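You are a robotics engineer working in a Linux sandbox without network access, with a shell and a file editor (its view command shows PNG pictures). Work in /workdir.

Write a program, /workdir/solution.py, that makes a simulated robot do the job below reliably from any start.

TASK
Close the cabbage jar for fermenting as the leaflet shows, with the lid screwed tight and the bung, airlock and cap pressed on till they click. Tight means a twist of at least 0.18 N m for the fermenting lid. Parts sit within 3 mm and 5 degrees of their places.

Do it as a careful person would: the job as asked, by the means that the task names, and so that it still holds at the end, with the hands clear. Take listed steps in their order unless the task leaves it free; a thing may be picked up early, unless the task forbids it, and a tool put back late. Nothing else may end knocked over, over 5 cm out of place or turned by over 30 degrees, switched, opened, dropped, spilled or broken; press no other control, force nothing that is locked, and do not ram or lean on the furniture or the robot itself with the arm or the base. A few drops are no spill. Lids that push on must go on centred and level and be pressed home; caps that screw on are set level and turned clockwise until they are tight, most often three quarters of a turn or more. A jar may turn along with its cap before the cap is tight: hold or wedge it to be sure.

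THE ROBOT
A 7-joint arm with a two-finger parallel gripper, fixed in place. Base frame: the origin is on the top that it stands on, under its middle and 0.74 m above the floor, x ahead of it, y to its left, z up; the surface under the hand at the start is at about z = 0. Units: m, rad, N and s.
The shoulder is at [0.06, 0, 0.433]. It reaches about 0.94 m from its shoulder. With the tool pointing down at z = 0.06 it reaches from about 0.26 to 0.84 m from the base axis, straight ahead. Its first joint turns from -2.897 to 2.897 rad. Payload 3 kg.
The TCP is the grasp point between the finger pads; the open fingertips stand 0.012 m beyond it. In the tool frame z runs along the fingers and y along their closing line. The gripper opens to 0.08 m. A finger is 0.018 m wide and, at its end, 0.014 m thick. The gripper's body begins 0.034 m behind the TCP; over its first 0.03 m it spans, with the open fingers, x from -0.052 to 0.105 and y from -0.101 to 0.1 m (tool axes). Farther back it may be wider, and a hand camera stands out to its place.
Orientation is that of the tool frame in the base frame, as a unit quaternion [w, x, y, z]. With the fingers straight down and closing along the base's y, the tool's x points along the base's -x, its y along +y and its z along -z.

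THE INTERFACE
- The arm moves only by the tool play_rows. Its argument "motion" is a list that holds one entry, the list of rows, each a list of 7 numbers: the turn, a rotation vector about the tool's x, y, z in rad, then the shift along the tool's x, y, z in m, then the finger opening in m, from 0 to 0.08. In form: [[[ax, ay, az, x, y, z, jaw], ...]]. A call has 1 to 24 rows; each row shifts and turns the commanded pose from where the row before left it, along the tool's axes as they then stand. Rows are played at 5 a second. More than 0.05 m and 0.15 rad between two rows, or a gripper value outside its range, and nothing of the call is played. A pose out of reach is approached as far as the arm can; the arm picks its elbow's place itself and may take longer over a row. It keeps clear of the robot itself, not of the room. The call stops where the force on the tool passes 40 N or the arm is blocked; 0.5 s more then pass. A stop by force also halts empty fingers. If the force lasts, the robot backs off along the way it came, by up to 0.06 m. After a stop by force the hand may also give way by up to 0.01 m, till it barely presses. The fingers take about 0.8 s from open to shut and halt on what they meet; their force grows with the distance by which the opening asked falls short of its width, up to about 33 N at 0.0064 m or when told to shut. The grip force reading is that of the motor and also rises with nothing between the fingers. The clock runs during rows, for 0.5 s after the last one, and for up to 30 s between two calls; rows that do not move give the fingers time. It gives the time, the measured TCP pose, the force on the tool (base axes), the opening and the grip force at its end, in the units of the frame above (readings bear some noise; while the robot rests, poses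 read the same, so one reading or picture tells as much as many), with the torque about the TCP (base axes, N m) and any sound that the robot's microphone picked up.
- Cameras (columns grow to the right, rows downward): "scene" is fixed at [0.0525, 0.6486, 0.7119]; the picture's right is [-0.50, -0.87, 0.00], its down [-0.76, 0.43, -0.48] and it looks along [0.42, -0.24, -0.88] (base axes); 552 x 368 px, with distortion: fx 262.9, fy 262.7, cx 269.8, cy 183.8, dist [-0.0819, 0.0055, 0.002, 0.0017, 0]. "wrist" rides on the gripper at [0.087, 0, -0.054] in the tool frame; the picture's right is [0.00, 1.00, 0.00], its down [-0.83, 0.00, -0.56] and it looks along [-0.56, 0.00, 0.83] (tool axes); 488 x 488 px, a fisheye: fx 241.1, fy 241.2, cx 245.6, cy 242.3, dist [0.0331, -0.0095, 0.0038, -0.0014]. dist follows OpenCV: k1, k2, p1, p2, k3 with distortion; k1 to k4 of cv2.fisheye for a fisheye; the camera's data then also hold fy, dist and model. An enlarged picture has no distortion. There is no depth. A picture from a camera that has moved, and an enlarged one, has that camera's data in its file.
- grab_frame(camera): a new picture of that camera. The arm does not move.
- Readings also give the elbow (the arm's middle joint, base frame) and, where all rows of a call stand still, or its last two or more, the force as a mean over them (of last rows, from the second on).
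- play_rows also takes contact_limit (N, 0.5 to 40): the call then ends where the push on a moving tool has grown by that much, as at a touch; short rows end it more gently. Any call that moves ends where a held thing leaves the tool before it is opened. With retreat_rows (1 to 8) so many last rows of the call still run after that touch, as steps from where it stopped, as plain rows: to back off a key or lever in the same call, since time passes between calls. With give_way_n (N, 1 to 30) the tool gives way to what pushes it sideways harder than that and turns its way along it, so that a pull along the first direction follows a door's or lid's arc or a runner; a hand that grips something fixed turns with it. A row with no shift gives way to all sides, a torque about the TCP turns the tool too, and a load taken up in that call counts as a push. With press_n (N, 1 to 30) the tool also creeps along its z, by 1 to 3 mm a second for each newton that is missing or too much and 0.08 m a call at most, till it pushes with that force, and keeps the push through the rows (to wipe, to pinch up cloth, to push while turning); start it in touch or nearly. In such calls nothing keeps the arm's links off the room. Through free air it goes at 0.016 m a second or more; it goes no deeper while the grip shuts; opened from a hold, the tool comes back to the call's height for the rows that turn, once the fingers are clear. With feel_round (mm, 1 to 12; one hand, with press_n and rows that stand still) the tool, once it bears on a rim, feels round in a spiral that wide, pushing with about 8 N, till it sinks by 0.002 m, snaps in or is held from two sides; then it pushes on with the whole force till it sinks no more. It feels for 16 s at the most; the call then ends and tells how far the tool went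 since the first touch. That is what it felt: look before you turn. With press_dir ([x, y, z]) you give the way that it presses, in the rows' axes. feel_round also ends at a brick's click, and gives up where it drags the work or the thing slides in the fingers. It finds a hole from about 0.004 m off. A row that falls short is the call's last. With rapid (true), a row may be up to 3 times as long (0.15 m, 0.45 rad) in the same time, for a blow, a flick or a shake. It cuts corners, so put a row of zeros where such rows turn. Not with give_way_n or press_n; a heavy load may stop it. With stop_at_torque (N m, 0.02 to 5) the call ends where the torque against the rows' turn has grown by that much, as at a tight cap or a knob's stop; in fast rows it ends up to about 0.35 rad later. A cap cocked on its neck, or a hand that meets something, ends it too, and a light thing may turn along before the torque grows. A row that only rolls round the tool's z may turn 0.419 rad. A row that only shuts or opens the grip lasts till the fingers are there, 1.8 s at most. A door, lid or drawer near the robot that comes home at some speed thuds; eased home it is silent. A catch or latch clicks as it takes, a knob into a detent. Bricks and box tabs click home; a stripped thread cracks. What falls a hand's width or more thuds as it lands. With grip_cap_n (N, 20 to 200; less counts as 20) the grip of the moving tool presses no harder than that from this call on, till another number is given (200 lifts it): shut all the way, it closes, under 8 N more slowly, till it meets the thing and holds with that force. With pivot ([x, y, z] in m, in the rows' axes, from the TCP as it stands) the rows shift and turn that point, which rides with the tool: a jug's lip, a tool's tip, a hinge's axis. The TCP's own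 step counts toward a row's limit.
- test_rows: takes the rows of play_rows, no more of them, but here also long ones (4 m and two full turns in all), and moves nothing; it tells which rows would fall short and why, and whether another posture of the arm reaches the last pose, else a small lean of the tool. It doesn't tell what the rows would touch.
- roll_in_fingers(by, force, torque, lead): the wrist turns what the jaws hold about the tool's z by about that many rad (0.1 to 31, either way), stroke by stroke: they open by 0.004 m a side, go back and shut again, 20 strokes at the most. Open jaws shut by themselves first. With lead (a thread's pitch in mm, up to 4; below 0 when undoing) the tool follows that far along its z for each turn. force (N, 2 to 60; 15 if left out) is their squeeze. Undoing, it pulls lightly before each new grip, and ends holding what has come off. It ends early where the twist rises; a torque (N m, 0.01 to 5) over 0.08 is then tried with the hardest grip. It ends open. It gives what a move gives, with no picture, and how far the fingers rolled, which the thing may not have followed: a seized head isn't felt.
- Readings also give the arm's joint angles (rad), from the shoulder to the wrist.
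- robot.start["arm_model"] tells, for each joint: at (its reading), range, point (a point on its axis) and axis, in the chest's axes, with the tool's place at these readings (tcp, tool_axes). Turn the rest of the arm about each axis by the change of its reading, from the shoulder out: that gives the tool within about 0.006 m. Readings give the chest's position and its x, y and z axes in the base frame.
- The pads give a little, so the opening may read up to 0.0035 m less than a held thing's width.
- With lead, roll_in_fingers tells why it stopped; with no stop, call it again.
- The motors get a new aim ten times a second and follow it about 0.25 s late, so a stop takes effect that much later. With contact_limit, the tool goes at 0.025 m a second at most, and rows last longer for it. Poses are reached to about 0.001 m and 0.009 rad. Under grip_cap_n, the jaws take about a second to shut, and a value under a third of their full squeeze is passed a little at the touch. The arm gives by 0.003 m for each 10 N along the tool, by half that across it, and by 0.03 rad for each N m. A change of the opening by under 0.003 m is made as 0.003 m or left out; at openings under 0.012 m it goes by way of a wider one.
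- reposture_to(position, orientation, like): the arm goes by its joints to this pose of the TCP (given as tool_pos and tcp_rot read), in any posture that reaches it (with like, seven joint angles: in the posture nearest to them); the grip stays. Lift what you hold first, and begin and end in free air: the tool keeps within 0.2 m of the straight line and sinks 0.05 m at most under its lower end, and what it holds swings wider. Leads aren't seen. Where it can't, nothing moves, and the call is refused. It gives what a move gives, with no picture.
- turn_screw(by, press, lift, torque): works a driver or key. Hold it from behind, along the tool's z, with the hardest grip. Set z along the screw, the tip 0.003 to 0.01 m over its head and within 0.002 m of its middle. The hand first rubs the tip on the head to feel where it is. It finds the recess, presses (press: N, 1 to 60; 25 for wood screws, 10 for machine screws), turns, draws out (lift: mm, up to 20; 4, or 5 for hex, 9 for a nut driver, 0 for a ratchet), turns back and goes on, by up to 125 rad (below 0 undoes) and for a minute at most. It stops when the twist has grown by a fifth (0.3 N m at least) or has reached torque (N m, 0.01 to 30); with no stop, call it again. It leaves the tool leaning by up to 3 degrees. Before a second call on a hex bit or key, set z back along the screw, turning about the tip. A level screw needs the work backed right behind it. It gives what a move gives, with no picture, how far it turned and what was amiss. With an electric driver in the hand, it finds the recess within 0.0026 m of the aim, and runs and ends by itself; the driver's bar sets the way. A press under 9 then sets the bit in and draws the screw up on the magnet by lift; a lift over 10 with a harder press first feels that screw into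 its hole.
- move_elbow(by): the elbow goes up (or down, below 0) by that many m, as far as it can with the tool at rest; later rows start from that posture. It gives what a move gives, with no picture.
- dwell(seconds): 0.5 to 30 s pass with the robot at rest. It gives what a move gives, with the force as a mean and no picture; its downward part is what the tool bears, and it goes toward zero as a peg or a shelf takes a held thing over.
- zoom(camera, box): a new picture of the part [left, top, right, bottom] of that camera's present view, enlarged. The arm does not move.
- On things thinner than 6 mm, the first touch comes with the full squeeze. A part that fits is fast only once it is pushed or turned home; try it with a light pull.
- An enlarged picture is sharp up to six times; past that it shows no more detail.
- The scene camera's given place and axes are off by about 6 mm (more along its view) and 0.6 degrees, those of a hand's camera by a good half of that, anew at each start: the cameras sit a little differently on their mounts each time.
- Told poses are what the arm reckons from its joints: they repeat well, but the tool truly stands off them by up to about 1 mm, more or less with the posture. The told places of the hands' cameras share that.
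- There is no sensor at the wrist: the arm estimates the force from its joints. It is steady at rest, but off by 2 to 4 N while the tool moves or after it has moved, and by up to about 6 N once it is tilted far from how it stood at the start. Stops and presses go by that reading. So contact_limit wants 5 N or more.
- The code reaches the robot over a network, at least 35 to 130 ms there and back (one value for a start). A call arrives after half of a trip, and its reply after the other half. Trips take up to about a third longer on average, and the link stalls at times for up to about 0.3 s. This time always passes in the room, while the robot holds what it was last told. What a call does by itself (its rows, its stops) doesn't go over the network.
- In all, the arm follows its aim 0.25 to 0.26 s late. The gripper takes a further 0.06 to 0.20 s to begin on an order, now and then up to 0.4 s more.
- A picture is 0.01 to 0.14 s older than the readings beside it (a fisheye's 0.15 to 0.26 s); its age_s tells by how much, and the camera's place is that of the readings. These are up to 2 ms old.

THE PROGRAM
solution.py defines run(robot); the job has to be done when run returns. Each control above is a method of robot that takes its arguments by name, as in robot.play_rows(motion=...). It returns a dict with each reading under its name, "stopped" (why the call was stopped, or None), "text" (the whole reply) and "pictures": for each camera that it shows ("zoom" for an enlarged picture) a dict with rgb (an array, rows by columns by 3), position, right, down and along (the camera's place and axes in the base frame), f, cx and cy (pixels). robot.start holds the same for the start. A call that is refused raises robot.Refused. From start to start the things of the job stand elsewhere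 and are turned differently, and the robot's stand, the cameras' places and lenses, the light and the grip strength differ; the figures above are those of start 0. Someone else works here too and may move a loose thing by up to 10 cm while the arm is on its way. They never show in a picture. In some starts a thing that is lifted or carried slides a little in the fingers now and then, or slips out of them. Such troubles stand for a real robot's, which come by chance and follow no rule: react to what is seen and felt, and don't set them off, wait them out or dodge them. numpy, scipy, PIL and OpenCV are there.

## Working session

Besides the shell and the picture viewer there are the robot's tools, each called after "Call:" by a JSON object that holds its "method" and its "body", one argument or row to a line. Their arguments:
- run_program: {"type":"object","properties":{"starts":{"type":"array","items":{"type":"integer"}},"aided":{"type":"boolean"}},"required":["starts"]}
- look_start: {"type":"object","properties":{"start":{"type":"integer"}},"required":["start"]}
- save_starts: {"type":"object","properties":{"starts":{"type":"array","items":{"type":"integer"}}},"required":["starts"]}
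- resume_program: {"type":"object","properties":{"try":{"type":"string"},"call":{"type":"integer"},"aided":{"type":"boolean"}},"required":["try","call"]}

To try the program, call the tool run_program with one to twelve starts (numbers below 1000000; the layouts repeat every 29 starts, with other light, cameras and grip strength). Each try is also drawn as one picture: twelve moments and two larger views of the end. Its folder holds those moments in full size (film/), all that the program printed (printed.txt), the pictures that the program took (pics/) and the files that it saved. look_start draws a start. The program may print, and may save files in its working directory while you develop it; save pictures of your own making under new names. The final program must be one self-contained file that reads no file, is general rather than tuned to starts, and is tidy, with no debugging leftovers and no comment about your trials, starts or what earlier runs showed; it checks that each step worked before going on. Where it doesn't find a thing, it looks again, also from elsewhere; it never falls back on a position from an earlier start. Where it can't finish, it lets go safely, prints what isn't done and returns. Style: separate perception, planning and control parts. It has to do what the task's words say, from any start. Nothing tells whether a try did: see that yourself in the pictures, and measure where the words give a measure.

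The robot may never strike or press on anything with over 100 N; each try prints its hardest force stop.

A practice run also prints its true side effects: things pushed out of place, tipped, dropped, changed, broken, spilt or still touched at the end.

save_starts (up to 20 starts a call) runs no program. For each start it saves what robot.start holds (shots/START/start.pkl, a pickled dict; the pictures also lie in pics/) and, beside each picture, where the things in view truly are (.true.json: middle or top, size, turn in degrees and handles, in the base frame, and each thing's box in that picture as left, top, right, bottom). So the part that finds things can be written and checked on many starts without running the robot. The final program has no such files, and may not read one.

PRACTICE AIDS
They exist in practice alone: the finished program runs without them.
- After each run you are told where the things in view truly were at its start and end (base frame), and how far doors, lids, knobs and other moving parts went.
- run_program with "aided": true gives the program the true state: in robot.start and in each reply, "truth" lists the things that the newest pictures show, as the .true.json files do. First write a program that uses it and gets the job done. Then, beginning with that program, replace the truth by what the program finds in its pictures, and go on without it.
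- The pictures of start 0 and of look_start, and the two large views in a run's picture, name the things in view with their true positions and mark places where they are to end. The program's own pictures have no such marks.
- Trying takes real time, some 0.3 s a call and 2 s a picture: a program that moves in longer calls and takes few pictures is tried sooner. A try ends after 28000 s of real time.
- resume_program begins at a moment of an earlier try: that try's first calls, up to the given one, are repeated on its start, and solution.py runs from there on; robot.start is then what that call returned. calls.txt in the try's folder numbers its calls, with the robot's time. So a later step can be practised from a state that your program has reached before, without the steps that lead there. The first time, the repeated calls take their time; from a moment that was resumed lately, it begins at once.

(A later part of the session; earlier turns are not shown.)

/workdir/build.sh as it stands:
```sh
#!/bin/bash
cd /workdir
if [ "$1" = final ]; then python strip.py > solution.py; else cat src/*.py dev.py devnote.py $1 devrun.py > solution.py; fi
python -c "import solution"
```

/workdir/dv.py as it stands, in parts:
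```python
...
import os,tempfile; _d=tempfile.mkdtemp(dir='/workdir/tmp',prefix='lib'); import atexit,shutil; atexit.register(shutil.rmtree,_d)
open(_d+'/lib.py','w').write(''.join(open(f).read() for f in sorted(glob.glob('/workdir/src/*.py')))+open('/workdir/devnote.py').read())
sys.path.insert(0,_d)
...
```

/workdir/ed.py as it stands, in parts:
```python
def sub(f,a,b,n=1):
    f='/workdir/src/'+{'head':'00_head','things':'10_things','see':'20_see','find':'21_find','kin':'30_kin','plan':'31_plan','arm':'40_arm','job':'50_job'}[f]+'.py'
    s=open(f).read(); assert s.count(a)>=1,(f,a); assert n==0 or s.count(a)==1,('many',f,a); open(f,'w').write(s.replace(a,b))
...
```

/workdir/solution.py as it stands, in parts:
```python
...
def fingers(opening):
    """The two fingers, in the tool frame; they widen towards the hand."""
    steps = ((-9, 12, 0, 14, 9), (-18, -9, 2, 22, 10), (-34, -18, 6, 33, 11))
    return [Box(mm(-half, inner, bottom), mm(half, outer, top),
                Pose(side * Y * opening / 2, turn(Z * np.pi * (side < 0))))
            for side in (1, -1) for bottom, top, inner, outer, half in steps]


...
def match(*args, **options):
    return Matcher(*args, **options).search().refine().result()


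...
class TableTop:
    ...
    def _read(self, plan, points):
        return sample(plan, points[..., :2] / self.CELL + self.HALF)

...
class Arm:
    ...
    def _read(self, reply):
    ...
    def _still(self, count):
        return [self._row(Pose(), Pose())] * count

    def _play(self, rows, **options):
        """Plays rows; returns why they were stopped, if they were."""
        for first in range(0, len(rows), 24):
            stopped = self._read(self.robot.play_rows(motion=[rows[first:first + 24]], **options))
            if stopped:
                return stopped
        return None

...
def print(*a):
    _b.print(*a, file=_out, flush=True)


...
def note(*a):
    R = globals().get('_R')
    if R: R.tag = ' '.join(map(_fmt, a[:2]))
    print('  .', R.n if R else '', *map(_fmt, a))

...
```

```bash
cd /workdir; cat src/30_kin.py src/31_plan.py
```

```text
# ======================================================================================
# Planning
# ======================================================================================

class Kinematics:
    """Forward and inverse kinematics from the arm model, for many postures at once."""

    JOINT_MARGIN = 0.06

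    def __init__(self, start):
        model = start["arm_model"]
        chest = Pose(start["chest position"], np.transpose(start["chest axes"]))
        self.rest = np.array(model["at"])
        self.low, self.high = np.transpose(model["range"])
        self.points = chest @ np.array(model["point"])
        self.axes = unit(np.array(model["axis"]) @ chest.R.T)
        tool_axes = Rotation.from_matrix(np.transpose(model["tool_axes"])).as_matrix()
        self.tool = chest @ Pose(model["tcp"], tool_axes)
        self.cross = np.array([np.cross(np.eye(3), axis) for axis in self.axes])
        self.foot = flat(self.points[0])

    def chain(self, q):
        """Joint places (n, 7, 3), joint axes (n, 7, 3), TCP places and tool axes."""
        q = np.atleast_2d(q)
        R = np.broadcast_to(np.eye(3), (len(q), 3, 3))
        shift = np.zeros((len(q), 3))
        places, axes = [], []
        for j, K in enumerate(self.cross):
            place = shift + R @ self.points[j]
            places.append(place)
            axes.append(R @ self.axes[j])
            angle = (q[:, j] - self.rest[j])[:, None, None]
            R = R @ (np.eye(3) + np.sin(angle) * K + (1 - np.cos(angle)) * (K @ K))
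            shift = place - R @ self.points[j]
        return np.stack(places, 1), np.stack(axes, 1), shift + R @ self.tool.p, R @ self.tool.R

    def pose(self, q):
        _, _, p, R = self.chain(q)
        return Pose(p[0], R[0])

    def solve(self, p, R, seed, rounds=40):
        """Postures near the seeds that reach the poses (p, R), and which of them do."""
        low, high = self.low + self.JOINT_MARGIN, self.high - self.JOINT_MARGIN
        q = np.clip(np.atleast_2d(seed), low, high)
        p, R = np.broadcast_to(p, (len(q), 3)), np.broadcast_to(R, (len(q), 3, 3))
        reached = np.zeros(len(q), bool)
        for _ in range(rounds):
            todo = np.flatnonzero(~reached)
            if not len(todo):
                break
            places, axes, tcp, tool = self.chain(q[todo])
            error = np.c_[p[todo] - tcp, 0.3 * turn_vector(R[todo] @ tool.transpose(0, 2, 1))]
            reached[todo] = norm(error) < 3e-4
            columns = np.concatenate([np.cross(axes, tcp[:, None] - places), 0.3 * axes], 2)
            for _ in range(2):
                normal = columns.transpose(0, 2, 1) @ columns + 2e-4 * np.eye(6)
                step = (columns @ np.linalg.solve(normal, error[..., None]))[..., 0]
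                stuck = ((q[todo] <= low) & (step < 0)) | ((q[todo] >= high) & (step > 0))
                if not stuck.any():
                    break
                columns = columns * ~stuck[..., None]
            step *= np.minimum(1, 0.4 / np.maximum(abs(step).max(1), 1e-9))[:, None]
            q[todo] = np.clip(q[todo] + step, low, high)
        return q, reached

    def seeds(self, p, R, swivel=0.0):
        """Elbow-up postures from which to solve for the poses; swivel leans the elbow."""
        p, R = np.atleast_2d(p), np.reshape(R, (-1, 3, 3))
        wrist = p - 0.2 * R[:, :, 2] - self.foot
        reach = norm(flat(wrist))
        q = np.zeros((len(p), 7))
        q[:, 0] = bearing(wrist) - swivel
        q[:, 1] = np.interp(reach, (0.2, 0.5, 0.8), (-0.3, 0.4, 1.1))
        q[:, 2] = swivel
        q[:, 3] = np.interp(reach, (0.2, 0.5, 0.8), (2.8, 2.1, 0.8))
        q[:, 5] = np.interp(reach, (0.2, 0.5, 0.8), (0.3, 0.7, 1.2))
        left = self.chain(q)[3].transpose(0, 2, 1) @ R
        roll = np.arctan2(left[:, 1, 0] - left[:, 0, 1], left[:, 0, 0] + left[:, 1, 1])
        middle = (self.low[6] + self.high[6]) / 2
        q[:, 6] = middle + wrap(roll - middle)
        return q

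    @staticmethod
    def facing_forward(path):
        """The same arm shapes with the shoulder turned half round, if it ends facing backwards."""
        if abs(path[-1, 2]) < np.pi / 2:
            return path
        twin = path * (1, -1, 1, 1, 1, 1, 1)
        twin[:, [0, 2]] -= np.pi * np.sign(path[-1, [0, 2]])
        return twin

    def slack(self, q):
        """How far the nearest joint is from its limit."""
        return np.minimum(q - self.low, self.high - q).min(-1)


@dataclass
class Route:
    """A way down to a goal at one orientation: from top, at carrying height, by way of near."""
    goal: Pose
    lead: np.ndarray            # from the goal to near
    opening: float              # of the fingers
    cost: float = 0.0
    twist: float = 0.0          # the hand can turn this far clockwise about the upright at the goal
    direct: bool = True         # a part taken this way can go on the jar without a new grip
    gap: float = 0.0            # between the hand at the goal and the nearest obstacle
    rise: np.ndarray = None     # from near to top
    posture: np.ndarray = None  # the joint angles at top

    @property
    def near(self):
        return self.goal + self.lead

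    @property
    def top(self):
        return self.near + self.rise

    def stations(self):
        """Poses along the way, from the far end of the twist up to the top."""
        return ([self.goal.turned(-Z * angle) for angle in np.linspace(self.twist, 0, 1 + int(2.2 * abs(self.twist)))[:-1]]
                + [self.goal + self.lead * share for share in (0, 0.33, 0.67, 1)]
                + [self.near + self.rise * share for share in (0.15, 0.3, 0.5, 0.75, 1)])


@functools.lru_cache
def hand_points(opening):
    return np.concatenate([solid.skin(0.012) for solid in HAND_BODY]
                          + [solid.skin(0.005) for solid in fingers(opening)])


def load_points(part, hold):
    """Points on a held part, in the tool frame; hold is the tool's pose in the part's frame."""
    return hold.local(np.concatenate([solid.skin(0.008) for solid in part.shape.solids]))


def clearance(points, solids):
    """The least distance from some points to some solids, counted up to 0.05."""
    middle = (points.min(0) + points.max(0)) / 2
    reach = norm(points - middle).max() + 0.05
    return min([0.05] + [solid.distance(points).min() for solid in solids if solid.distance(middle) < reach])


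def slant_of(hold):
    """The tilt of the hand on a part that stands upright; positive with the camera lifted."""
    return np.arctan2(hold.R[2, 0], -hold.R[2, 2])


def fingertip_drop(tilt):
    return 0.012 * np.cos(tilt) + 0.009 * abs(np.sin(tilt))


YAWS = np.arange(24) * np.pi / 12
TILTS = (0.0, 0.13, -0.13, 0.26, -0.26, 0.39, -0.39, 0.52, -0.52, 0.7, -0.7, 0.85, 1.0)


def standing_grips(part, pose):
    """Grips on an upright part: the tool's pose, the opening on the way, and a cost."""
    for yaw, tilt, offset in itertools.product(YAWS, TILTS, {part.offset, -part.offset}):
        height = max(part.grip, part.floor + fingertip_drop(tilt) + 0.001)
        yield (pose @ Pose(R=turn(Z * yaw)) @ Pose((0, offset, height), hand_down(0.0, tilt)),
               part.width + 0.016, 0.8 * abs(tilt))


def lying_grips(part, pose):
    """Grips on the lying airlock: square across its cup, else askew or from end to end."""
    skin = pose @ np.concatenate([solid.skin(0.003) for solid in part.shape.solids])
    options = [(np.pi, tilt, part.grip, 0.0, 0.0) for tilt in (0.6, 0.7, 0.8, 0.9, 1.0)]
    for yaw, tilt in itertools.product(YAWS, (-0.35, -0.18, 0, 0.18, 0.35, 0.6, 0.85)):
        skew = abs(np.sin(yaw))
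        cost = 0.8 * abs(tilt) + 2.5 * skew ** 2
        options += [(yaw, tilt, along, 0.021 * (skew > 0.9), cost + 20 * abs(along - 0.05))
                    for along in ((0.041, 0.053, 0.065) if skew < 0.8 else (0.05,))]
    for yaw, tilt, along, lift, cost in options:
        height = max(part.radius, fingertip_drop(tilt) + 0.0035 + lift)
        tool = Pose(flat(pose @ (Z * along)) + Z * height, hand_down(bearing(pose.axis) + yaw, tilt))
        x, y, z = tool.local(skin).T
        between = y[(abs(x) < 0.01) & (z < 0.013)]
        if np.ptp(between) < 0.071:
            yield (tool @ Pose(Y * (between.min() + between.max()) / 2),
                   round(min(np.ptp(between) + 0.015, 0.08), 3), cost)


class Planner:
    """Chooses how the hand gets to things without touching anything else."""

    CARRY_HEIGHT = 0.33
    LEAST_GAP = 0.002
    NEW_GRIP_COST = 2.5

    def __init__(self, kinematics, world):
        self.kinematics, self.world = kinematics, world
        self.hold_costs = {}
        self.mishaps = []  # goals of routes on which something went wrong

    def routes(self, wishes, avoid, graze=(), load=np.zeros((0, 3))):
        """Yields the routes among wishes that the arm can take, best first.

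        Hand and load keep well clear of the solids in avoid; the hand may pass close to graze.
        """
        doubt, passed = self.world.table.doubt_reader(), []
        for route in wishes:
            points = route.goal @ hand_points(route.opening)
            if points[:, 2].min() < self.LEAST_GAP or clearance(points, graze) < self.LEAST_GAP / 2:
                continue
            route.gap = clearance(points, avoid)
            if route.gap >= self.LEAST_GAP:
                route.cost += 0.016 / (route.gap + 0.003) + 6 * doubt(points).mean()
                route.cost += sum(np.all(np.less(route.goal.gap(goal), (0.04, 0.6))) for goal in self.mishaps)
                passed += self._rises(route, np.r_[hand_points(route.opening), load])
        for route, postures in self._reachable(passed):
            hand = hand_points(route.opening)
            if self._arm_clear(postures) and all(
                    clearance(pose @ np.r_[hand, load], avoid) >= self.LEAST_GAP
                    and clearance(pose @ hand, graze) >= self.LEAST_GAP / 2 for pose in route.stations()):
                yield route

    def _rises(self, route, points):
        """The route with its ways up to carrying height, out or in to where the wrist is at ease."""
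        lift = self.CARRY_HEIGHT - (route.near @ points)[:, 2].min()
        if lift <= 0:
            return [replace(route, rise=np.zeros(3))]
        wrist = flat(route.near.p - 0.21 * route.near.axis - self.kinematics.foot)
        shift = np.clip(norm(wrist), 0.345, 0.74) - norm(wrist)
        ways = [(1, 0)] + [(1.8, 0), (2.2, 0.8), (2.2, -0.8)] * bool(shift > 0.03)
        return [replace(route, cost=route.cost + 0.2 * (stretch - 1),
                        rise=Z * lift + stretch * shift * heading(bearing(wrist) + swing)) for stretch, swing in ways]

    def _reachable(self, routes):
        """The routes that some posture can follow all the way, with those postures, best first."""
        if not routes:
            return []
        swivels = np.repeat((0.0, 0.7, -0.7), len(routes))
        stations = [route.stations() for route in routes] * 3
        places = np.array([[pose.p for pose in poses] for poses in stations])
        axes = np.array([[pose.R for pose in poses] for poses in stations])
        postures = np.zeros((*places.shape[:2], 7))
        alive = np.arange(len(places))
        q = self.kinematics.seeds(places[:, 0], axes[:, 0], swivels)
        for k in range(places.shape[1]):
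            solved, reached = self.kinematics.solve(places[alive, k], axes[alive, k], q, 25 if k else 40)
            reached &= (abs(solved - q).max(1) < 0.8) | (k == 0)
            alive, q = alive[reached], solved[reached]
            postures[alive, k] = q
        found = []
        for i in alive:
            route, path = routes[i % len(routes)], self.kinematics.facing_forward(postures[i])
            slack = self.kinematics.slack(path).min()
            if slack > 0.03:
                cost = route.cost + 0.06 / min(slack, 0.5) + 0.4 * abs(path[:, 2]).max()
                found.append((replace(route, cost=cost, posture=path[-1]), path))
        return sorted(found, key=lambda entry: entry[0].cost)

    def _arm_clear(self, postures):
        """Whether the forearm and wrist keep off the things in the room."""
        joints, axes, _, _ = self.kinematics.chain(postures)
        elbow, wrist, flange = joints[:, 3], joints[:, 4], joints[:, 6]
        solids = [solid for solid in self.world.screens() if solid not in PEDESTAL]
        balls = [(elbow + share * (wrist - elbow), 0.095) for share in (0.25, 0.5, 0.75, 1)]
        balls += [(wrist + 0.085 * axes[:, 5] - back * axes[:, 4], 0.078) for back in (0, 0.1)]
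        balls += [(flange - back * axes[:, 6], 0.065) for back in (0.06, 0.12)]
        return all(np.minimum(distance(solids, centres), centres[:, 2]).min() > radius for centres, radius in balls)

    def transit(self, start, end, points):
        """Hops (pose, posture) from one posture to another that keep points of the tool clear."""
        def gap(q):
            return clearance(self.kinematics.pose(q) @ points, self.world.screens())

        needed = min(0.025, 0.7 * gap(start), 0.7 * gap(end))
        height = max(self.kinematics.pose(q).p[2] for q in (start, end))
        middle = self.kinematics.pose((start + end) / 2).at_height(height)
        outward = unit(flat(middle.p - self.kinematics.foot))
        for lift, shift in ((0, 0), (0.04, 0), (0.04, 0.1), (0.14, 0.05), (0.1, 0.2)):
            via, reached = self.kinematics.solve(middle.p + Z * lift + outward * shift, middle.R, (start + end) / 2)
            legs = [(start, via[0]), (via[0], end)] if lift else [(start, end)]
            if (reached[0] or not lift) and all(gap(q) > needed for leg in legs for q in np.linspace(*leg, 12)[1:]):
                hops = [q for a, b in legs for q in np.linspace(a, b, 2 + int(abs(b - a)[:6].max() / 1.1))[1:]]
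                return [(self.kinematics.pose(q), q) for q in hops]
        return None

    def _outlooks(self, wishes):
        """Routes to poses from which to take a picture, given as (pose, cost)."""
        routes = [Route(pose, np.zeros(3), 0.08, cost) for pose, cost in wishes]
        return self.routes(routes, self.world.obstacles() + self.world.jar())

    def over_table(self, azimuth, radius, inward=False):
        """Outlooks over a stretch of the table, looking away from the robot or back at it."""
        yaw, tilt = (azimuth + 0.5, -0.1) if inward else (azimuth + np.pi, 0.22)
        place = self.kinematics.foot + Z * 0.4
        return self._outlooks([(Pose(place + heading(azimuth) * (radius + shift), hand_down(yaw + swing, tilt)),
                                10 * abs(shift) + abs(swing))
                               for shift in (0, 0.08, -0.06) for swing in (0, -1.0)])

    def over_jar(self, side):
        """Outlooks that see the jar across a corner of its holder; side counts quarter turns."""
        away = flat(self.world.holder.p - self.kinematics.foot)
        corner = bearing(self.world.holder.R[:, 0]) + np.pi / 4
        corner += np.pi / 2 * np.round(wrap(bearing(-away) + 0.1 - corner) / (np.pi / 2))
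        place = self.world.holder.p + Z * (self.CARRY_HEIGHT + 0.013)
        return self._outlooks([(Pose(place + unit(away) * shift, hand_down(corner + side * np.pi / 2)), 12 * shift)
                               for shift in np.arange(0, 0.17, 0.02)])

    def to_jar(self, part, hold):
        """Routes that bring a held part to its seat."""
        seat = self.world.seat(part) + Z * part.drop
        lead = Z * (part.mouth + 0.016 - seat.p[2])
        for twist in part.twist:
            wishes = [Route(seat @ Pose(R=turn(Z * yaw)) @ hold, lead, part.width + part.ease, twist=twist)
                      for yaw in YAWS]
            yield from self.routes(wishes, self.world.obstacles(but=part), self.world.jar(), load_points(part, hold))

    def to_part(self, part, pose, direct_only=False):
        """Routes to grip a loose part, best those that let it go straight on the jar."""
        wishes, screens = [], self.world.screens()
        for goal, opening, cost in (lying_grips if pose.lean > 1 else standing_grips)(part, pose):
            hold_cost = self._hold_cost(part, pose.inverse() @ goal)
            route = Route(goal, -0.055 * goal.axis, opening, cost + hold_cost, direct=hold_cost < self.NEW_GRIP_COST)
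            if route.direct or not direct_only:
                eye = route.near @ CAMERA.p
                route.cost += 1.5 * any(solid.hides(part.middle(pose), eye) for solid in screens)
                wishes.append(route)
        avoid, graze = self.world.obstacles(but=part), part.shape.at(pose)
        (graze if pose.p[2] > 0.05 else avoid).extend(self.world.jar())
        return self.routes(wishes, avoid, graze)

    def _hold_cost(self, part, hold):
        """How awkward it is to put a part on the jar when it is held this way."""
        off_best = abs(slant_of(hold) - part.slant)
        if abs(hold.R[2, 1]) > 0.05 or off_best > (0.25 if part.slant else 0.45) or hold.p[2] < part.grip - 0.002:
            return self.NEW_GRIP_COST
        kind = part, round(slant_of(hold), 2)
        if kind not in self.hold_costs:
            route = next(self.to_jar(part, hold), None)
            self.hold_costs[kind] = (min(4 * off_best + 0.5 * route.cost, self.NEW_GRIP_COST - 0.5) if route
                                     else self.NEW_GRIP_COST)
        return self.hold_costs[kind]

    def to_fitted(self, part, pose):
        """Routes to take a new grip from above on a part that stands on the jar."""
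        lead = Z * max(0.045, part.mouth + 0.016 - part.seat)
        for twist in part.twist:
            wishes = [Route(goal, lead, part.width + part.ease, 5 * cost, twist)
                      for goal, _, cost in standing_grips(part, pose) if goal.lean > np.pi - 0.45]
            yield from self.routes(wishes, self.world.obstacles(but=part), self.world.jar())

    def to_table(self, part, rest, hold, opening):
        """Routes that set a held part down on bare wood, the way up that the pose rest has it,
        at a place where it can then be gripped for the jar."""
        others = self.world.obstacles(but=part) + self.world.jar()
        spots = np.array([flat(self.world.holder.p) + reach * heading(yaw)
                          for reach in (0.17, 0.22, 0.27, 0.32) for yaw in YAWS])
        room = np.minimum(self.world.table.room(spots) + 0.03, distance(others, spots + Z * 0.02))
        costs = 8 * abs(norm(spots - self.kinematics.foot) - 0.5) - 20 * np.minimum(room, 0.14)
        for spot in spots[[i for i in np.argsort(costs) if room[i] > part.radius + 0.04][:6]]:
            poses = [Pose(spot, turn(Z * yaw)) @ (rest + -flat(part.middle(rest))) for yaw in YAWS]
            wishes = [Route(pose @ hold, Z * 0.03, opening) for pose in poses]
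            found = []
            for route in self.routes(wishes, others, (), load_points(part, hold)):
                if all(route.goal is not other.goal for other, _ in found):
                    found.append((route, next(self.to_part(part, route.goal @ hold.inverse(), True), None)))
                if found and rest.lean < 1:
                    break
            found = [(route.cost + again.cost, route) for route, again in found if again]
            yield from (route for _, route in sorted(found, key=lambda entry: entry[0])[:3])
```

```bash
cd /workdir; cat src/40_arm.py
```

```text
# ======================================================================================
# Control
# ======================================================================================

class Arm:
    """The robot's motion calls, in terms of poses. Every move starts from the measured pose."""

    def __init__(self, robot):
        self.robot, self.reading = robot, robot.start
        self.jaw = 0.08          # the opening that the rows ask for
        self.clicked = False     # a snap was heard, and no pop after it
        self.slipped = False     # since the last grip, the robot has told of a thing leaving the fingers
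        self.at_rest = True
        self.lag = np.zeros(3)   # how far the last short move ended from its goal
        self.trim = Pose()       # from the reading to the pose that the latest picture gave

    @property
    def _told(self):
        quaternion = np.roll(self.reading["tcp_rot"], -1)
        return Pose(self.reading["tool_pos"], Rotation.from_quat(quaternion).as_matrix())

    @property
    def pose(self):
        return self._told @ self.trim

    def align(self, pose):
        """Takes a better value for the present pose."""
        self.trim = self._told.inverse() @ pose

    @property
    def joints(self):
        return np.array(self.reading["joint angles"])

    @property
    def opening(self):
        return self.reading["opening"]

    @property
    def pull(self):
        """The downward force on the tool."""
        return -self.reading["wrist_force"][2]

    def _read(self, reply):
        self.reading, self.at_rest, self.lag = reply, False, np.zeros(3)
        for sound in re.findall("snap|click|pop", str(reply.get("heard"))):
            self.clicked = sound != "pop"
        if "left the tool" in (reply["stopped"] or ""):
            self.slipped = True
            raise Trouble("it slipped out of the fingers")
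        return reply["stopped"]

    def _row(self, start, end):
        return [*turn_vector(start.R.T @ end.R).tolist(), *start.local(end.p).tolist(), float(self.jaw)]

    def _rows_through(self, poses):
        return [self._row(*pair) for pair in zip([self.pose] + poses, poses)]

    def _rows(self, goal, step):
        start = self.pose + -self.lag / 2
        shift, angle = start.gap(goal)
        shares = np.linspace(0, 1, 2 + int(max(shift / step, angle / 0.14)))
        poses = [start.towards(goal, share) for share in shares]
        return [self._row(*pair) for pair in zip(poses, poses[1:])]

    def _still(self, count):
        return [self._row(Pose(), Pose())] * count

    def _play(self, rows, **options):
        """Plays rows; returns why they were stopped, if they were."""
        for first in range(0, len(rows), 24):
            stopped = self._read(self.robot.play_rows(motion=[rows[first:first + 24]], **options))
            if stopped:
                return stopped
        return None

    def rest(self):
        if not self.at_rest:
            self._read(self.robot.dwell(seconds=0.5))
            self.at_rest = True

    def can_follow(self, poses):
        text = self.robot.test_rows(motion=[self._rows_through(poses)])["text"]
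        if "every row is in reach" not in text: note("test_rows", text)
        return "every row is in reach" in text

    def jump(self, pose, posture):
        """Goes by the joints, through free air. Returns False if the robot finds no way."""
        try:
            stopped = self._read(self.robot.reposture_to(
                position=pose.p.tolist(), like=posture.tolist(),
                orientation=np.roll(Rotation.from_matrix(pose.R).as_quat(), 1).tolist()))
        except self.robot.Refused as e:
            note("refused", pose.p, str(e))
            return False
        if stopped:
            raise Trouble(f"the arm stopped on its way ({stopped})")
        return True

    def move(self, goal, step=0.03):
        short = self.pose.gap(goal)[0] < 0.005
        stopped = self._play(self._rows(goal, step))
        if stopped or self.pose.gap(goal)[0] > 0.01:
            raise Trouble(f"the hand did not get where it was sent ({stopped or 'out of reach'})")
        self.lag = (self.pose.p - goal.p) * short

    def settle(self, goal):
        """Moves, and corrects what a press or the friction of the joints leaves over."""
        for _ in range(6):
            self.move(goal)
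            if self.pose.gap(goal)[0] < 0.0005:
                return

    def feel(self, goal, limit, step=0.01):
        """Moves slowly until the goal or a touch. Returns whether it was stopped."""
        return bool(self._play(self._rows(goal, step), contact_limit=limit))

    def grip(self, opening):
        self.jaw, self.slipped = opening, False
        self._play(self._still(1))

    def _downward(self, force):
        return {"press_n": force, "press_dir": (-self.pose.R[2]).tolist()}

    def press(self, force, **options):
        self._play(self._still(8), **self._downward(force), **options)

    def twist(self, poses, press, torque):
        """Goes through poses while pressing down. Returns whether the torque stopped it."""
        return bool(self._play(self._rows_through(poses), stop_at_torque=torque, **self._downward(press)))

    def sweep(self, poses):
        if self._play(self._rows_through(poses)):
            raise Trouble("the hand touched something as it turned")


class Eyes:
    """Takes pictures and wraps them as views."""

    def __init__(self, robot, arm):
        self.robot, self.arm = robot, arm
        self.cameras = {"wrist": Camera(), "scene": Camera()}
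        self.first = {name: self._wide_view(name, robot.start["pictures"][name]) for name in self.cameras}

    def _view(self, name, picture):
        body = HAND_BODY[:2] if name == "wrist" else HAND_BODY
        hand = [solid.moved(self.arm.pose) for solid in body + fingers(self.arm.opening)]
        view = View(picture, self.cameras[name], hand)
        if name == "wrist":
            self.arm.align(view.tool)
        return view

    def _wide_view(self, name, picture):
        view = self._view(name, picture)
        view.learn_wood()
        return view

    def wide(self, name="wrist"):
        self.arm.rest()
        return self._wide_view(name, self.robot.grab_frame(camera=name)["pictures"][name])

    def close(self, point, radius):
        """An enlarged view from the hand of everything within radius of a point."""
        self.arm.rest()
        lens = copy.copy(self.first["wrist"])
        lens.told = self.arm.pose @ CAMERA
        half = np.clip(radius / lens.pixel_size(point), lens.size[0] / 12, lens.size[0] / 3)
        middle = np.clip(lens.project(point), half, lens.size - half)
        box = np.r_[middle - half, middle + half].round().astype(int).tolist()
        return self._view("wrist", self.robot.zoom(camera="wrist", box=box)["pictures"]["zoom"])
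```

```bash
cd /workdir; cat src/50_job.py
```

```text
@dataclass
class Load:
    """What the fingers hold."""
    part: Part
    hold: Pose      # the tool's pose in the part's frame
    rest: Pose      # the way that the part rests on the table
    origin: Route   # by which it was taken
    width: float    # the opening as it read when the grip was taken


class Handler:
    """Moves the hand about, finds loose parts, picks them up and puts them down."""

    def __init__(self, robot):
        self.arm, self.world = Arm(robot), World()
        self.eyes = Eyes(robot, self.arm)
        self.planner = Planner(Kinematics(robot.start), self.world)
        self.route = None
        self.load = None

    def enter(self, routes):
        """Goes to the top of the first route that the robot confirms, and returns that route."""
        self.leave()
        points = hand_points(round(self.arm.opening, 2))
        if self.load:
            points = np.r_[points, load_points(self.load.part, self.load.hold)]
        for route in itertools.islice(routes, 10):
            note("route", route)
            hops = self.planner.transit(self.arm.joints, route.posture, points)
            if hops and all(self.arm.jump(*hop) for hop in hops):
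                if not route.lead.any() or self.arm.can_follow(route.stations()[-2::-1]):
                    return route
        raise Trouble("the hand finds no clear way")

    def descend(self, route):
        self.route = route
        if not self.load:
            self.arm.jaw = route.opening
        self.arm.move(route.near + 0.15 * route.rise)
        self.arm.move(route.near, step=0.012)

    def lift(self):
        """Goes back up the last stretch of the present route. A part that sticks on the jar is left there."""
        here, route, load = self.arm.pose, self.route, self.load
        below_near = route.near.p[2] - here.p[2]
        if load and here.p[2] > 0.1 and below_near > 0.006:
            self.arm.move(here + 0.006 * Z, step=0.002)
            if self.arm.pull > 9:
                self.arm.move(here, step=0.002)
                self.let_go(route.opening)
                raise Trouble(f"the {load.part.name} sticks on the jar")
        if below_near > 0.002:
            self.arm.move(here + route.lead * below_near / route.lead[2], step=0.015)

    def leave(self):
        """Goes back up the present route, from wherever on it the hand is."""
        if self.route:
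            self.lift()
            self.arm.move(Pose(self.route.top.p, self.arm.pose.R))
            self.route = None

    def wanted(self):
        return [part for part in PARTS
                if part not in self.world.fitted and not (self.load and self.load.part is part)]

    def look_from(self, routes):
        """A wide view from the best of some outlooks, as a list; empty if none can be reached."""
        try:
            self.enter(routes)
        except Trouble:
            return []
        return [self.eyes.wide()]

    def seek(self, part):
        """The pose of a loose part; if that is not known, looks from more and more places."""
        azimuth = bearing(self.world.last_seen.get(part, self.world.holder).p - self.planner.kinematics.foot)
        outlooks = [(0, 0.42, False), (0, 0.42, True), (0.5, 0.6, False), (-0.5, 0.6, False)]
        outlooks += [(swing, 0.42, inward) for swing in (0.7, -0.7, 1.4, -1.4, -2.1) for inward in (True, False)]
        views = []
        for swing, radius, inward in outlooks:
            if part not in self.world.loose:
                views = views[-1:] + self.look_from(self.planner.over_table(azimuth + swing, radius, inward))
                self.world.study(views, self.wanted())
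        if part not in self.world.loose:
            raise Trouble(f"the {part.name} is nowhere to be seen")
        return self.world.loose[part]

    def take(self, part):
        """Picks a part up. Returns whether it is held so that it can go on the jar."""
        for _ in range(6):
            pose = self.seek(part)
            route = self.enter(self.planner.to_part(part, pose))
            if self.world.study([self.eyes.wide()], self.wanted()):
                continue
            self.descend(route)
            seen = self.world.look_again(self.eyes.close(part.middle(pose), part.shape.size / 2 + 0.03), part)
            if seen:
                hold = pose.inverse() @ route.goal
                shift, angle = route.goal.gap(seen @ hold)
                note("correction", shift, angle, route.gap)
                if shift + 0.1 * angle < min(0.008, 0.001 + route.gap / 2):
                    self.route = replace(route, goal=seen @ hold)
                    self.close_on(part, seen)
                    del self.world.loose[part]
                    self.leave()
                    return route.direct
        raise Trouble(f"the {part.name} is never where it was last seen")

    def close_on(self, part, pose):
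        """Goes down the last stretch of the present route and shuts the fingers on a part."""
        route = self.route
        self.arm.move(route.goal + 0.6 * route.lead, step=0.012)
        if any(self.arm.feel(route.goal + share * route.lead, 9) for share in (0.15, 0)):
            raise Trouble(f"the hand touched something on its way to the {part.name}")
        self.arm.grip(part.squeeze)
        note("gripped", part.name, self.arm.opening, self.arm.reading["grasp_force"], self.arm.pose.p - route.goal.p)
        if not part.width - 0.0045 < self.arm.opening < route.opening - 0.003:
            raise Trouble(f"the fingers shut to {1000 * self.arm.opening:.0f} mm, which is not the {part.name}")
        rest = Pose() if pose.lean < 1 else pose
        self.load = Load(part, pose.inverse() @ route.goal, rest, route, self.arm.opening)

    def see_hold(self, **options):
        """How the part sits between the fingers now, or None if it does not show there."""
        load = self.load
        view = self.eyes.close(load.part.middle(self.arm.pose @ load.hold.inverse()), load.part.shape.size / 2 + 0.025)
        return find_in_hand(view, load.part, load.hold, **options)

    def check_hold(self):
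        hold = self.see_hold()
        if hold is None:
            raise Trouble(f"the {self.load.part.name} does not show between the fingers")
        self.load.hold = hold

    def still_holds(self):
        return self.load and not self.arm.slipped and self.arm.opening > self.load.width - 0.002 and self.see_hold()

    def let_go(self, opening):
        self.arm.grip(opening)
        self.load = None

    def put_down(self):
        """Sets the held part down where it is easy to take again, or else where it came from."""
        load = self.load
        try:
            route = self.enter(self.planner.to_table(load.part, load.rest, load.hold, load.origin.opening))
        except Trouble:
            route = self.enter([load.origin])
        self.descend(route)
        self.arm.feel(route.goal + 0.0005 * -Z, 6)
        self.world.loose[load.part] = self.world.last_seen[load.part] = route.goal @ load.hold.inverse()
        self.let_go(route.opening)
        self.leave()


# ======================================================================================
# The job
# ======================================================================================

class Job(Handler):
    """Builds the jar up part by part."""

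    ATTEMPTS = 5
    NUDGES = [0.00055 * np.sqrt(k) * heading(2.4 * k) for k in range(10)]

    def survey(self):
        """Finds the jar, sets the hand camera right on its holder, and looks over the table."""
        foot, views = self.planner.kinematics.foot, [self.eyes.first["wrist"]]
        fit = find_holder(views[0]) or find_holder(self.eyes.first["scene"])
        azimuth = bearing(self.arm.pose.p - foot)
        for stop in sorted(np.arange(-2.1, 2.2, 0.6), key=lambda angle: abs(angle - azimuth)):
            if not fit:
                fit = best([find_holder(view) for view in self.look_from(self.planner.over_table(stop, 0.42))], 0)
        if not fit:
            raise Trouble("the jar is nowhere to be seen")
        self.world.holder = fit.pose
        azimuth = bearing(fit.pose.p - foot)
        for swing, radius in ((0.9, 0.42), (0.4, 0.55), (-1.5, 0.42), (-0.85, 0.42), (-0.2, 0.42)):
            views += self.look_from(self.planner.over_table(azimuth + swing, radius))
        fit = best([find_holder(view) for view in views[-2:]], 0) or fit
        self.world.holder = fit.pose
        for _ in range(2):
            close = self.jar_views((1, 0, -1), self.world.holder.p + 0.04 * Z, 0.13)
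            holder = calibrate(self.world.holder, close, views)
            if holder:
                self.world.holder = holder
                self.world.see_neck(close[::2])
                note("holder", holder, self.eyes.cameras["wrist"].error)
                self.world.study(views, PARTS)
                return
        raise Trouble("the views of the jar's holder do not agree")

    def jar_views(self, sides, point, radius):
        views = []
        for side in sides:
            self.enter(self.planner.over_jar(side))
            views.append(self.eyes.close(point, radius))
        return views

    def fetch(self, part):
        for _ in range(3):
            if self.take(part):
                return
            self.put_down()
        raise Trouble(f"there is no grip on the {part.name} that fits the jar")

    def insert(self, part):
        """Lowers the held part on to its seat; where it sticks, tries again a little to the side."""
        route = self.enter(self.planner.to_jar(part, self.load.hold))
        seated = route.goal @ self.load.hold.inverse()
        self.descend(route)
        self.arm.clicked = False
        for nudge in self.NUDGES:
            self.check_hold()
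            self.route = replace(route, goal=(seated + nudge) @ self.load.hold)
            if self.lower(part, seated + nudge):
                self.world.fitted[part] = seated
                return
            self.lift()
        raise Trouble(f"the {part.name} does not go on")

    def lower(self, part, pose):
        """Brings the held part down to a pose, slowly enough not to jolt the jar. Returns whether it got there.

        The bung first finds its hole in the soft grip, and is then gripped hard and pressed in.
        """
        hold, above = self.load.hold, part.mouth - pose.p[2]
        goal = pose @ hold
        self.arm.move(goal + Z * (above + 0.011))
        if self.arm.pose.gap(goal)[1] < 0.012:
            goal = Pose(pose.p, self.arm.pose.R @ hold.R.T) @ hold
        for gap in (0.008, 0.005, 0.0025):
            self.arm.move(goal + Z * (above + gap))
        note("at mouth", (self.arm.pose.p - goal.p) * 1000, (self.arm.pose @ hold.inverse()).lean)

        def arrived():
            note("lowered", (self.arm.pose.p - goal.p) * 1000, self.arm.reading["wrist_force"], self.arm.clicked)
            return self.arm.clicked or self.arm.pose.p[2] - goal.p[2] < part.play

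        if part is BUNG:
            self.arm.feel(goal + Z * (above - 0.003), 10, step=0.0005)
            self.arm.grip(0.0)
            self.press()
            return arrived()
        for _ in range(2):
            self.arm.feel(goal, 6, step=0.001)
            if arrived():
                return True
        return False

    def take_fitted(self, part):
        """Takes a new grip from above on a part that is on the jar."""
        pose = self.world.fitted[part]
        self.descend(self.enter(self.planner.to_fitted(part, pose)))
        self.close_on(part, pose)

    def turned(self):
        """How far the hand has turned clockwise from the goal of its route."""
        middle = self.route.twist / 2
        return middle + wrap(bearing(self.route.goal.R[:, 0]) - bearing(self.arm.pose.R[:, 0]) - middle)

    def arc(self, angle, step, rise=0.0):
        """Poses about the held part's axis, from the present turn of the hand to the given one."""
        goal = self.route.goal.at_height(self.arm.pose.p[2] + rise)
        angles = np.linspace(self.turned(), angle, 2 + int(abs(angle - self.turned()) / step))
        return [goal.turned(-Z * angle, (goal @ self.load.hold.inverse()).p) for angle in angles[1:]]

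    def grip_again(self, squeeze):
        """Opens the fingers, turns back to where the twist began, and shuts them evenly on the part."""
        load = self.load
        self.arm.grip(load.part.width + 0.016)
        self.arm.sweep(self.arc(0.0, 0.14, rise=0.003))
        seen = self.see_hold(play=0.002)
        if seen is None:
            raise Trouble(f"the {load.part.name} does not show on the jar")
        self.route.goal = Pose(self.arm.pose @ seen.inverse().p, self.route.goal.R @ load.hold.R.T) @ load.hold
        self.arm.settle(self.route.goal)
        note("settled", self.route.goal.local(self.arm.pose.p) * 1000)
        self.arm.grip(squeeze)
        note("gripped again", self.route.goal.local(self.arm.pose.p) * 1000, self.arm.opening, self.arm.reading["grasp_force"], self.arm.reading["wrist_force"])
        if abs(self.arm.opening - load.part.width) > 0.0045:
            raise Trouble(f"the fingers missed the {load.part.name}")

    def screw_tight(self):
        """Turns the lid until the torque stops it, and stops it again as soon as it is turned on."""
        was_stopped, total = False, 0.0
        while total < 16:
            if self.turned() > self.route.twist - 0.2:
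                self.grip_again(LID.squeeze)
            start, (step, torque) = self.turned(), (0.04, 0.5) if was_stopped else (0.1, 0.4)
            stopped = self.arm.twist(self.arc(min(start + 23.5 * step, self.route.twist), step), 6, torque)
            angle, height = self.turned() - start, (self.arm.pose @ self.load.hold.inverse()).p[2] - LID.seat
            note("twist", angle, stopped, height * 1000, self.arm.reading["torque"], self.arm.opening)
            if stopped and was_stopped and angle < 0.35:
                if height > 0.003:
                    raise Trouble("the lid jams before it is down")
                return
            was_stopped, total = stopped, total + max(angle, 0.3)
        raise Trouble("the lid turns without getting tight")

    def press(self):
        """Presses ever harder, until there is a click."""
        for force in (10, 15, 20, 25, 30):
            if not self.arm.clicked:
                self.arm.press(force)
                note("pressed", force, (self.arm.pose.p - self.route.goal.p) * 1000, self.arm.reading["wrist_force"], self.arm.clicked)

    def press_home(self, part):
        if part is BUNG:
            self.turn_to_click(part)
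        self.press()
        if not self.arm.clicked:
            raise Trouble(f"the {part.name} does not click")

    def turn_to_click(self, part):
        """Turns a part in its seat. The grip is light, so that its snap does not jolt what lies in the jar."""
        stroke = np.linspace(0, self.route.twist, 1 + int(abs(self.route.twist) / 0.2))[1:]
        for angle in itertools.islice(itertools.cycle(stroke), 12):
            if self.arm.clicked:
                return
            if angle == stroke[0]:
                self.grip_again(part.width - 0.0018)
            self.arm.sweep(self.arc(angle, 0.11))
            note("turned", angle, (self.arm.pose.p - self.route.goal.p) * 1000, self.arm.reading["wrist_force"], self.arm.reading["grasp_force"], self.arm.clicked)
        self.grip_again(0.0)

    def inspect(self, part):
        """Looks at the jar from two sides, and notes whether and where it carries the part."""
        self.world.fitted.pop(part, None)
        seat = self.world.seat(part)
        views = self.jar_views((1, -1), part.middle(seat), part.shape.size / 2 + 0.035)
        if part in (DISC, WEIGHT):
            self.world.see_neck(views)
        pose = find_on_jar(views, part, seat)
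        if pose:
            self.world.fitted[part] = pose

    def put_on(self, part):
        """One attempt at a step of the leaflet."""
        if part in self.world.fitted:
            centred = self.world.centred(part)
            self.take_fitted(part)
            if not centred:
                del self.world.fitted[part]
                self.insert(part)
        else:
            self.fetch(part)
            self.insert(part)
            if part is AIRLOCK and not self.arm.clicked:
                self.let_go(part.width + part.ease)
                self.take_fitted(part)
        if part is LID:
            self.screw_tight()
        elif part in (BUNG, AIRLOCK, CAP):
            self.press_home(part)
        self.let_go(part.width + part.ease)
        self.inspect(part)
        if part not in self.world.fitted:
            raise Trouble(f"the {part.name} does not show on the jar")
        if not (self.arm.clicked if part in (BUNG, AIRLOCK, CAP) else self.world.seated(part)):
            raise Trouble(f"the {part.name} does not sit right")

    def recover(self, part):
        """Gets the hand empty and up after a mishap, and finds out if the part is on the jar."""
        load, place = self.load, self.arm.pose.p
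        if self.route:
            self.planner.mishaps.append(self.route.goal)
        if part not in self.world.fitted and self.still_holds():
            self.put_down()
            return
        self.let_go(max(self.arm.jaw, part.width + part.ease))
        self.leave()
        if load:
            self.world.last_seen[part] = Pose(place)
        if part not in self.world.loose and norm(flat(place - self.world.holder.p)) < 0.1:
            self.inspect(part)

    def complete(self, part):
        for attempt in range(self.ATTEMPTS):
            try:
                if attempt:
                    self.recover(part)
                self.put_on(part)
                return
            except Trouble as trouble:
                print(f"{part.name}: {trouble}")
        raise Trouble(f"the {part.name} could not be put on")

    def give_up(self, part):
        """Leaves the hand empty and clear of everything, as far as that can be done."""
        for _ in range(2):
            try:
                self.recover(part)
                return
            except Trouble as trouble:
                print(f"While letting go: {trouble}")


def run(robot):
    job, todo = Job(robot), list(PARTS)
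    try:
        job.survey()
        while todo:
            note("=====", todo[0].name)
            job.complete(todo[0])
            todo.pop(0)
        print("The jar is closed.")
    except Trouble as trouble:
        print(f"Stopped: {trouble}. Not done: {', '.join(part.name for part in todo)}.")
        job.give_up(todo[0])
```

```bash
cd /workdir; cat ed.py dev.py devnote.py devrun.py res.py x6.py n.sh; cat lg.py | head -40
```

```text
def sub(f,a,b,n=1):
    f='/workdir/src/'+{'head':'00_head','things':'10_things','see':'20_see','find':'21_find','kin':'30_kin','plan':'31_plan','arm':'40_arm','job':'50_job'}[f]+'.py'
    s=open(f).read(); assert s.count(a)>=1,(f,a); assert n==0 or s.count(a)==1,('many',f,a); open(f,'w').write(s.replace(a,b))
def between(f,a,b,new):
    f='/workdir/src/'+{'head':'00_head','things':'10_things','see':'20_see','find':'21_find','kin':'30_kin','plan':'31_plan','arm':'40_arm','job':'50_job'}[f]+'.py'
    s=open(f).read(); i=s.index(a); j=s.index(b,i) if b else len(s); open(f,'w').write(s[:i]+new+s[j:])


# ---- development logging (not part of the final program)
import pickle as _pickle, time as _time
class Logged:
    def __init__(s, robot):
        s._r = robot; s.start = robot.start; s.Refused = robot.Refused; s.log = [('start', {}, robot.start, '')]; s.T = {}; s.tag = ''; s.n = 0
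        s._upd(robot.start); s._f = open('log.pkl', 'wb'); _pickle.dump(s.log[0], s._f)
    def _upd(s, r):
        for t in r.get('truth') or []: s.T[t['name']] = t
    def __getattr__(s, name):
        fn = getattr(s._r, name)
        def call(**k):
            s.n += 1
            try: r = fn(**k)
            except s.Refused as e:
                _pickle.dump((name, k, 'REFUSED ' + str(e), s.tag), s._f); s._f.flush(); raise
            s._upd(r); _pickle.dump((name, k, r, s.tag), s._f); s._f.flush()
            return r
        return call
_out = open('dev.txt', 'w')
import builtins as _b
def print(*a):
    _b.print(*a, file=_out, flush=True)


def _fmt(x):
    if isinstance(x, Fit): return '<e%.2f c%.2f s%.2f>' % (x.edges, x.colour, x.share)
    if isinstance(x, Pose): return '(%s | %s)' % (' '.join('%.1f' % v for v in x.p * 1000), ' '.join('%.1f' % v for v in np.degrees(x.axis)))
    if isinstance(x, Route): return '[cost %.2f goal %s yaw %.0f tilt %.0f tw %.1f %s q %s]' % (x.cost, np.round(x.goal.p * 1000), np.degrees(bearing(x.goal.R[:, 0])), np.degrees(slant_of(x.goal)), x.twist, 'direct' if x.direct else 'REGRIP', np.round(x.posture, 1))
    if isinstance(x, (float, np.floating)): return '%.4g' % x
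    if isinstance(x, np.ndarray): return '[%s]' % ' '.join('%g' % v for v in np.round(x.ravel(), 4 if abs(x).max() < 0.05 else 2))
    return str(x)
def note(*a):
    R = globals().get('_R')
    if R: R.tag = ' '.join(map(_fmt, a[:2]))
    print('  .', R.n if R else '', *map(_fmt, a))

import io as _io
_KEEP = {k: v for k, v in list(globals().items()) if isinstance(v, (Part, Shape))}
_KEEP.update({'STAND%d' % i: s for i, s in enumerate(STAND)})
def _dump(job, path):
    ids = {id(v): k for k, v in _KEEP.items()}; ids[id(job.arm.robot)] = 'robot'
    class P(_pickle.Pickler):
        def persistent_id(s, o):
            if isinstance(o, type) and o.__module__ == __name__: return 'class:' + o.__name__
            return ids.get(id(o))
    for v in job.eyes.first.values(): v.cache = {}
    with open(path, 'wb') as f: P(f).dump(job)
    r = job.arm.reading; _pickle.dump((r['time'], r['tool_pos'], r['joint angles']), open(path + '.meta', 'wb'))
def _load(path, robot):
    class U(_pickle.Unpickler):
        def persistent_load(s, k): return robot if k == 'robot' else globals()[k[6:]] if k.startswith('class:') else _KEEP[k]
    job = U(open(path, 'rb')).load(); job.arm.at_rest = False
    return job
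if 'Job' in globals():
    _complete = Job.complete
    def _c(job, part):
        _dump(job, 'ckpt_%s.pkl' % part.name.split()[-1]); return _complete(job, part)
    Job.complete = _c
_run = run
def run(robot):
    import traceback, time
    robot = Logged(robot)
    globals()['_R'] = robot
    t0 = time.process_time()
    try: _run(robot)
    except Exception:
        print(traceback.format_exc()); _b.print('CRASH', traceback.format_exc()[-600:])
    note('cpu', time.process_time() - t0)
    _b.print(*[l.strip()[:110] for l in open('dev.txt') if not l.startswith('  .')][-6:], sep='\n')

def _resume(robot):
    import glob
    t, p = robot.start['time'], robot.start['tool_pos']
    best_ = None
    for path in sorted(glob.glob('/workdir/runs/*/ckpt_*.pkl'), reverse=True):
        try: meta = _pickle.load(open(path + '.meta', 'rb'))
        except Exception: continue
        d = abs(meta[0] - t) / 1000 + norm(np.array(meta[1]) - p) + 0.01 * norm(np.array(meta[2]) - robot.start['joint angles'])
        if best_ is None or d < best_[0]: best_ = d, path
    note('resume from', best_, t)
    job = _load(best_[1], robot)
    job.arm.reading = robot.start
    job.arm.slipped = False; job.planner.mishaps = []
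    name = best_[1].split('ckpt_')[1][:-4]
    return job, [part for part in PARTS[[p.name.split()[-1] for p in PARTS].index(name):]]

def run(robot):
    job, todo = _resume(robot)
    job.planner.hold_costs = {}
    try:
        while todo:
            note("=====", todo[0].name)
            job.complete(todo[0])
            todo.pop(0)
        print("The jar is closed.")
    except Trouble as trouble:
        print(f"Stopped: {trouble}. Not done: {', '.join(part.name for part in todo)}.")
#!/bin/bash
# n.sh RUN START [pattern to drop]
grep -v -E "${3:-route \[cost 0.4[0-9] }" runs/$(printf %03d $1)_start$2/dev.txt | cut -c1-190
import sys,numpy as np
from data import *
log=readlog(rundir(int(sys.argv[1]),sys.argv[2]))
for spec in sys.argv[3:]:
    lo,hi=map(int,(spec+'-'+spec).split('-')[:2])
    for i in range(lo,min(hi+1,len(log))):
        n,k,r,t=log[i]; kk={a:(np.round(b,3).tolist() if isinstance(b,list) else b) for a,b in k.items() if a not in('motion','orientation','press_dir')}
        if 'motion' in k: m=np.array(k['motion'][0]); kk['rows']=len(m); kk['sum']=np.round(m[:,:6].sum(0),4).tolist(); kk['jaw']=round(m[-1,6],4)
        if not isinstance(r,dict): print(i,n,kk,r); continue
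        print(i,n,kk,'->',*[r.get(a) for a in('tool_pos','opening','wrist_force','torque','heard','stopped') if r.get(a) is not None], np.round(r['joint angles'],2) if 'joint angles' in r and '-q' in sys.argv[0:1]+[__import__('os').environ.get('Q','')] else '', r['text'][:200] if n=='test_rows' else '')
```

```bash
cd /workdir; cp -r src tmp/src_056; cat > e3.py <<'E'
from ed import *
sub('arm','''        if "left the tool" in (reply["stopped"] or ""):
            self.slipped = True
''','''        if watch_load and "left the tool" in (reply["stopped"] or ""):
            self.slipped = True
''')
sub('arm','def _read(self, reply):','def _read(self, reply, watch_load=True):')
sub('arm','''        self.jaw, self.slipped = opening, False
        self._play(self._still(1))
''','''        """Opens or shuts the fingers. A soft thing that gives in the grip is not a slip."""
        self.jaw, self.slipped = opening, False
        for _ in range(2):
            if not self._read(self.robot.play_rows(motion=[self._still(1)]), watch_load=False):
                return
''')
E
python e3.py
cat > strip.py <<'E'
import re,glob
s=''.join(open(f).read() for f in sorted(glob.glob('/workdir/src/*.py')))
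out=[]
for l in s.split('\n'):
    t=l.strip()
    if t.startswith('note(') or re.match(r'if .*: note\(',t): continue
    out.append(l.replace(' as e:',':'))
s='\n'.join(out)
assert 'note(' not in s
print(s,end='')
E
./build.sh final; wc solution.py; python -m pyflakes solution.py 2>&1 | head; awk 'length>120' solution.py | wc -l; ./build.sh
```

```text
 1878 10160 86264 solution.py
python3.13: No module named pyflakes
2
```

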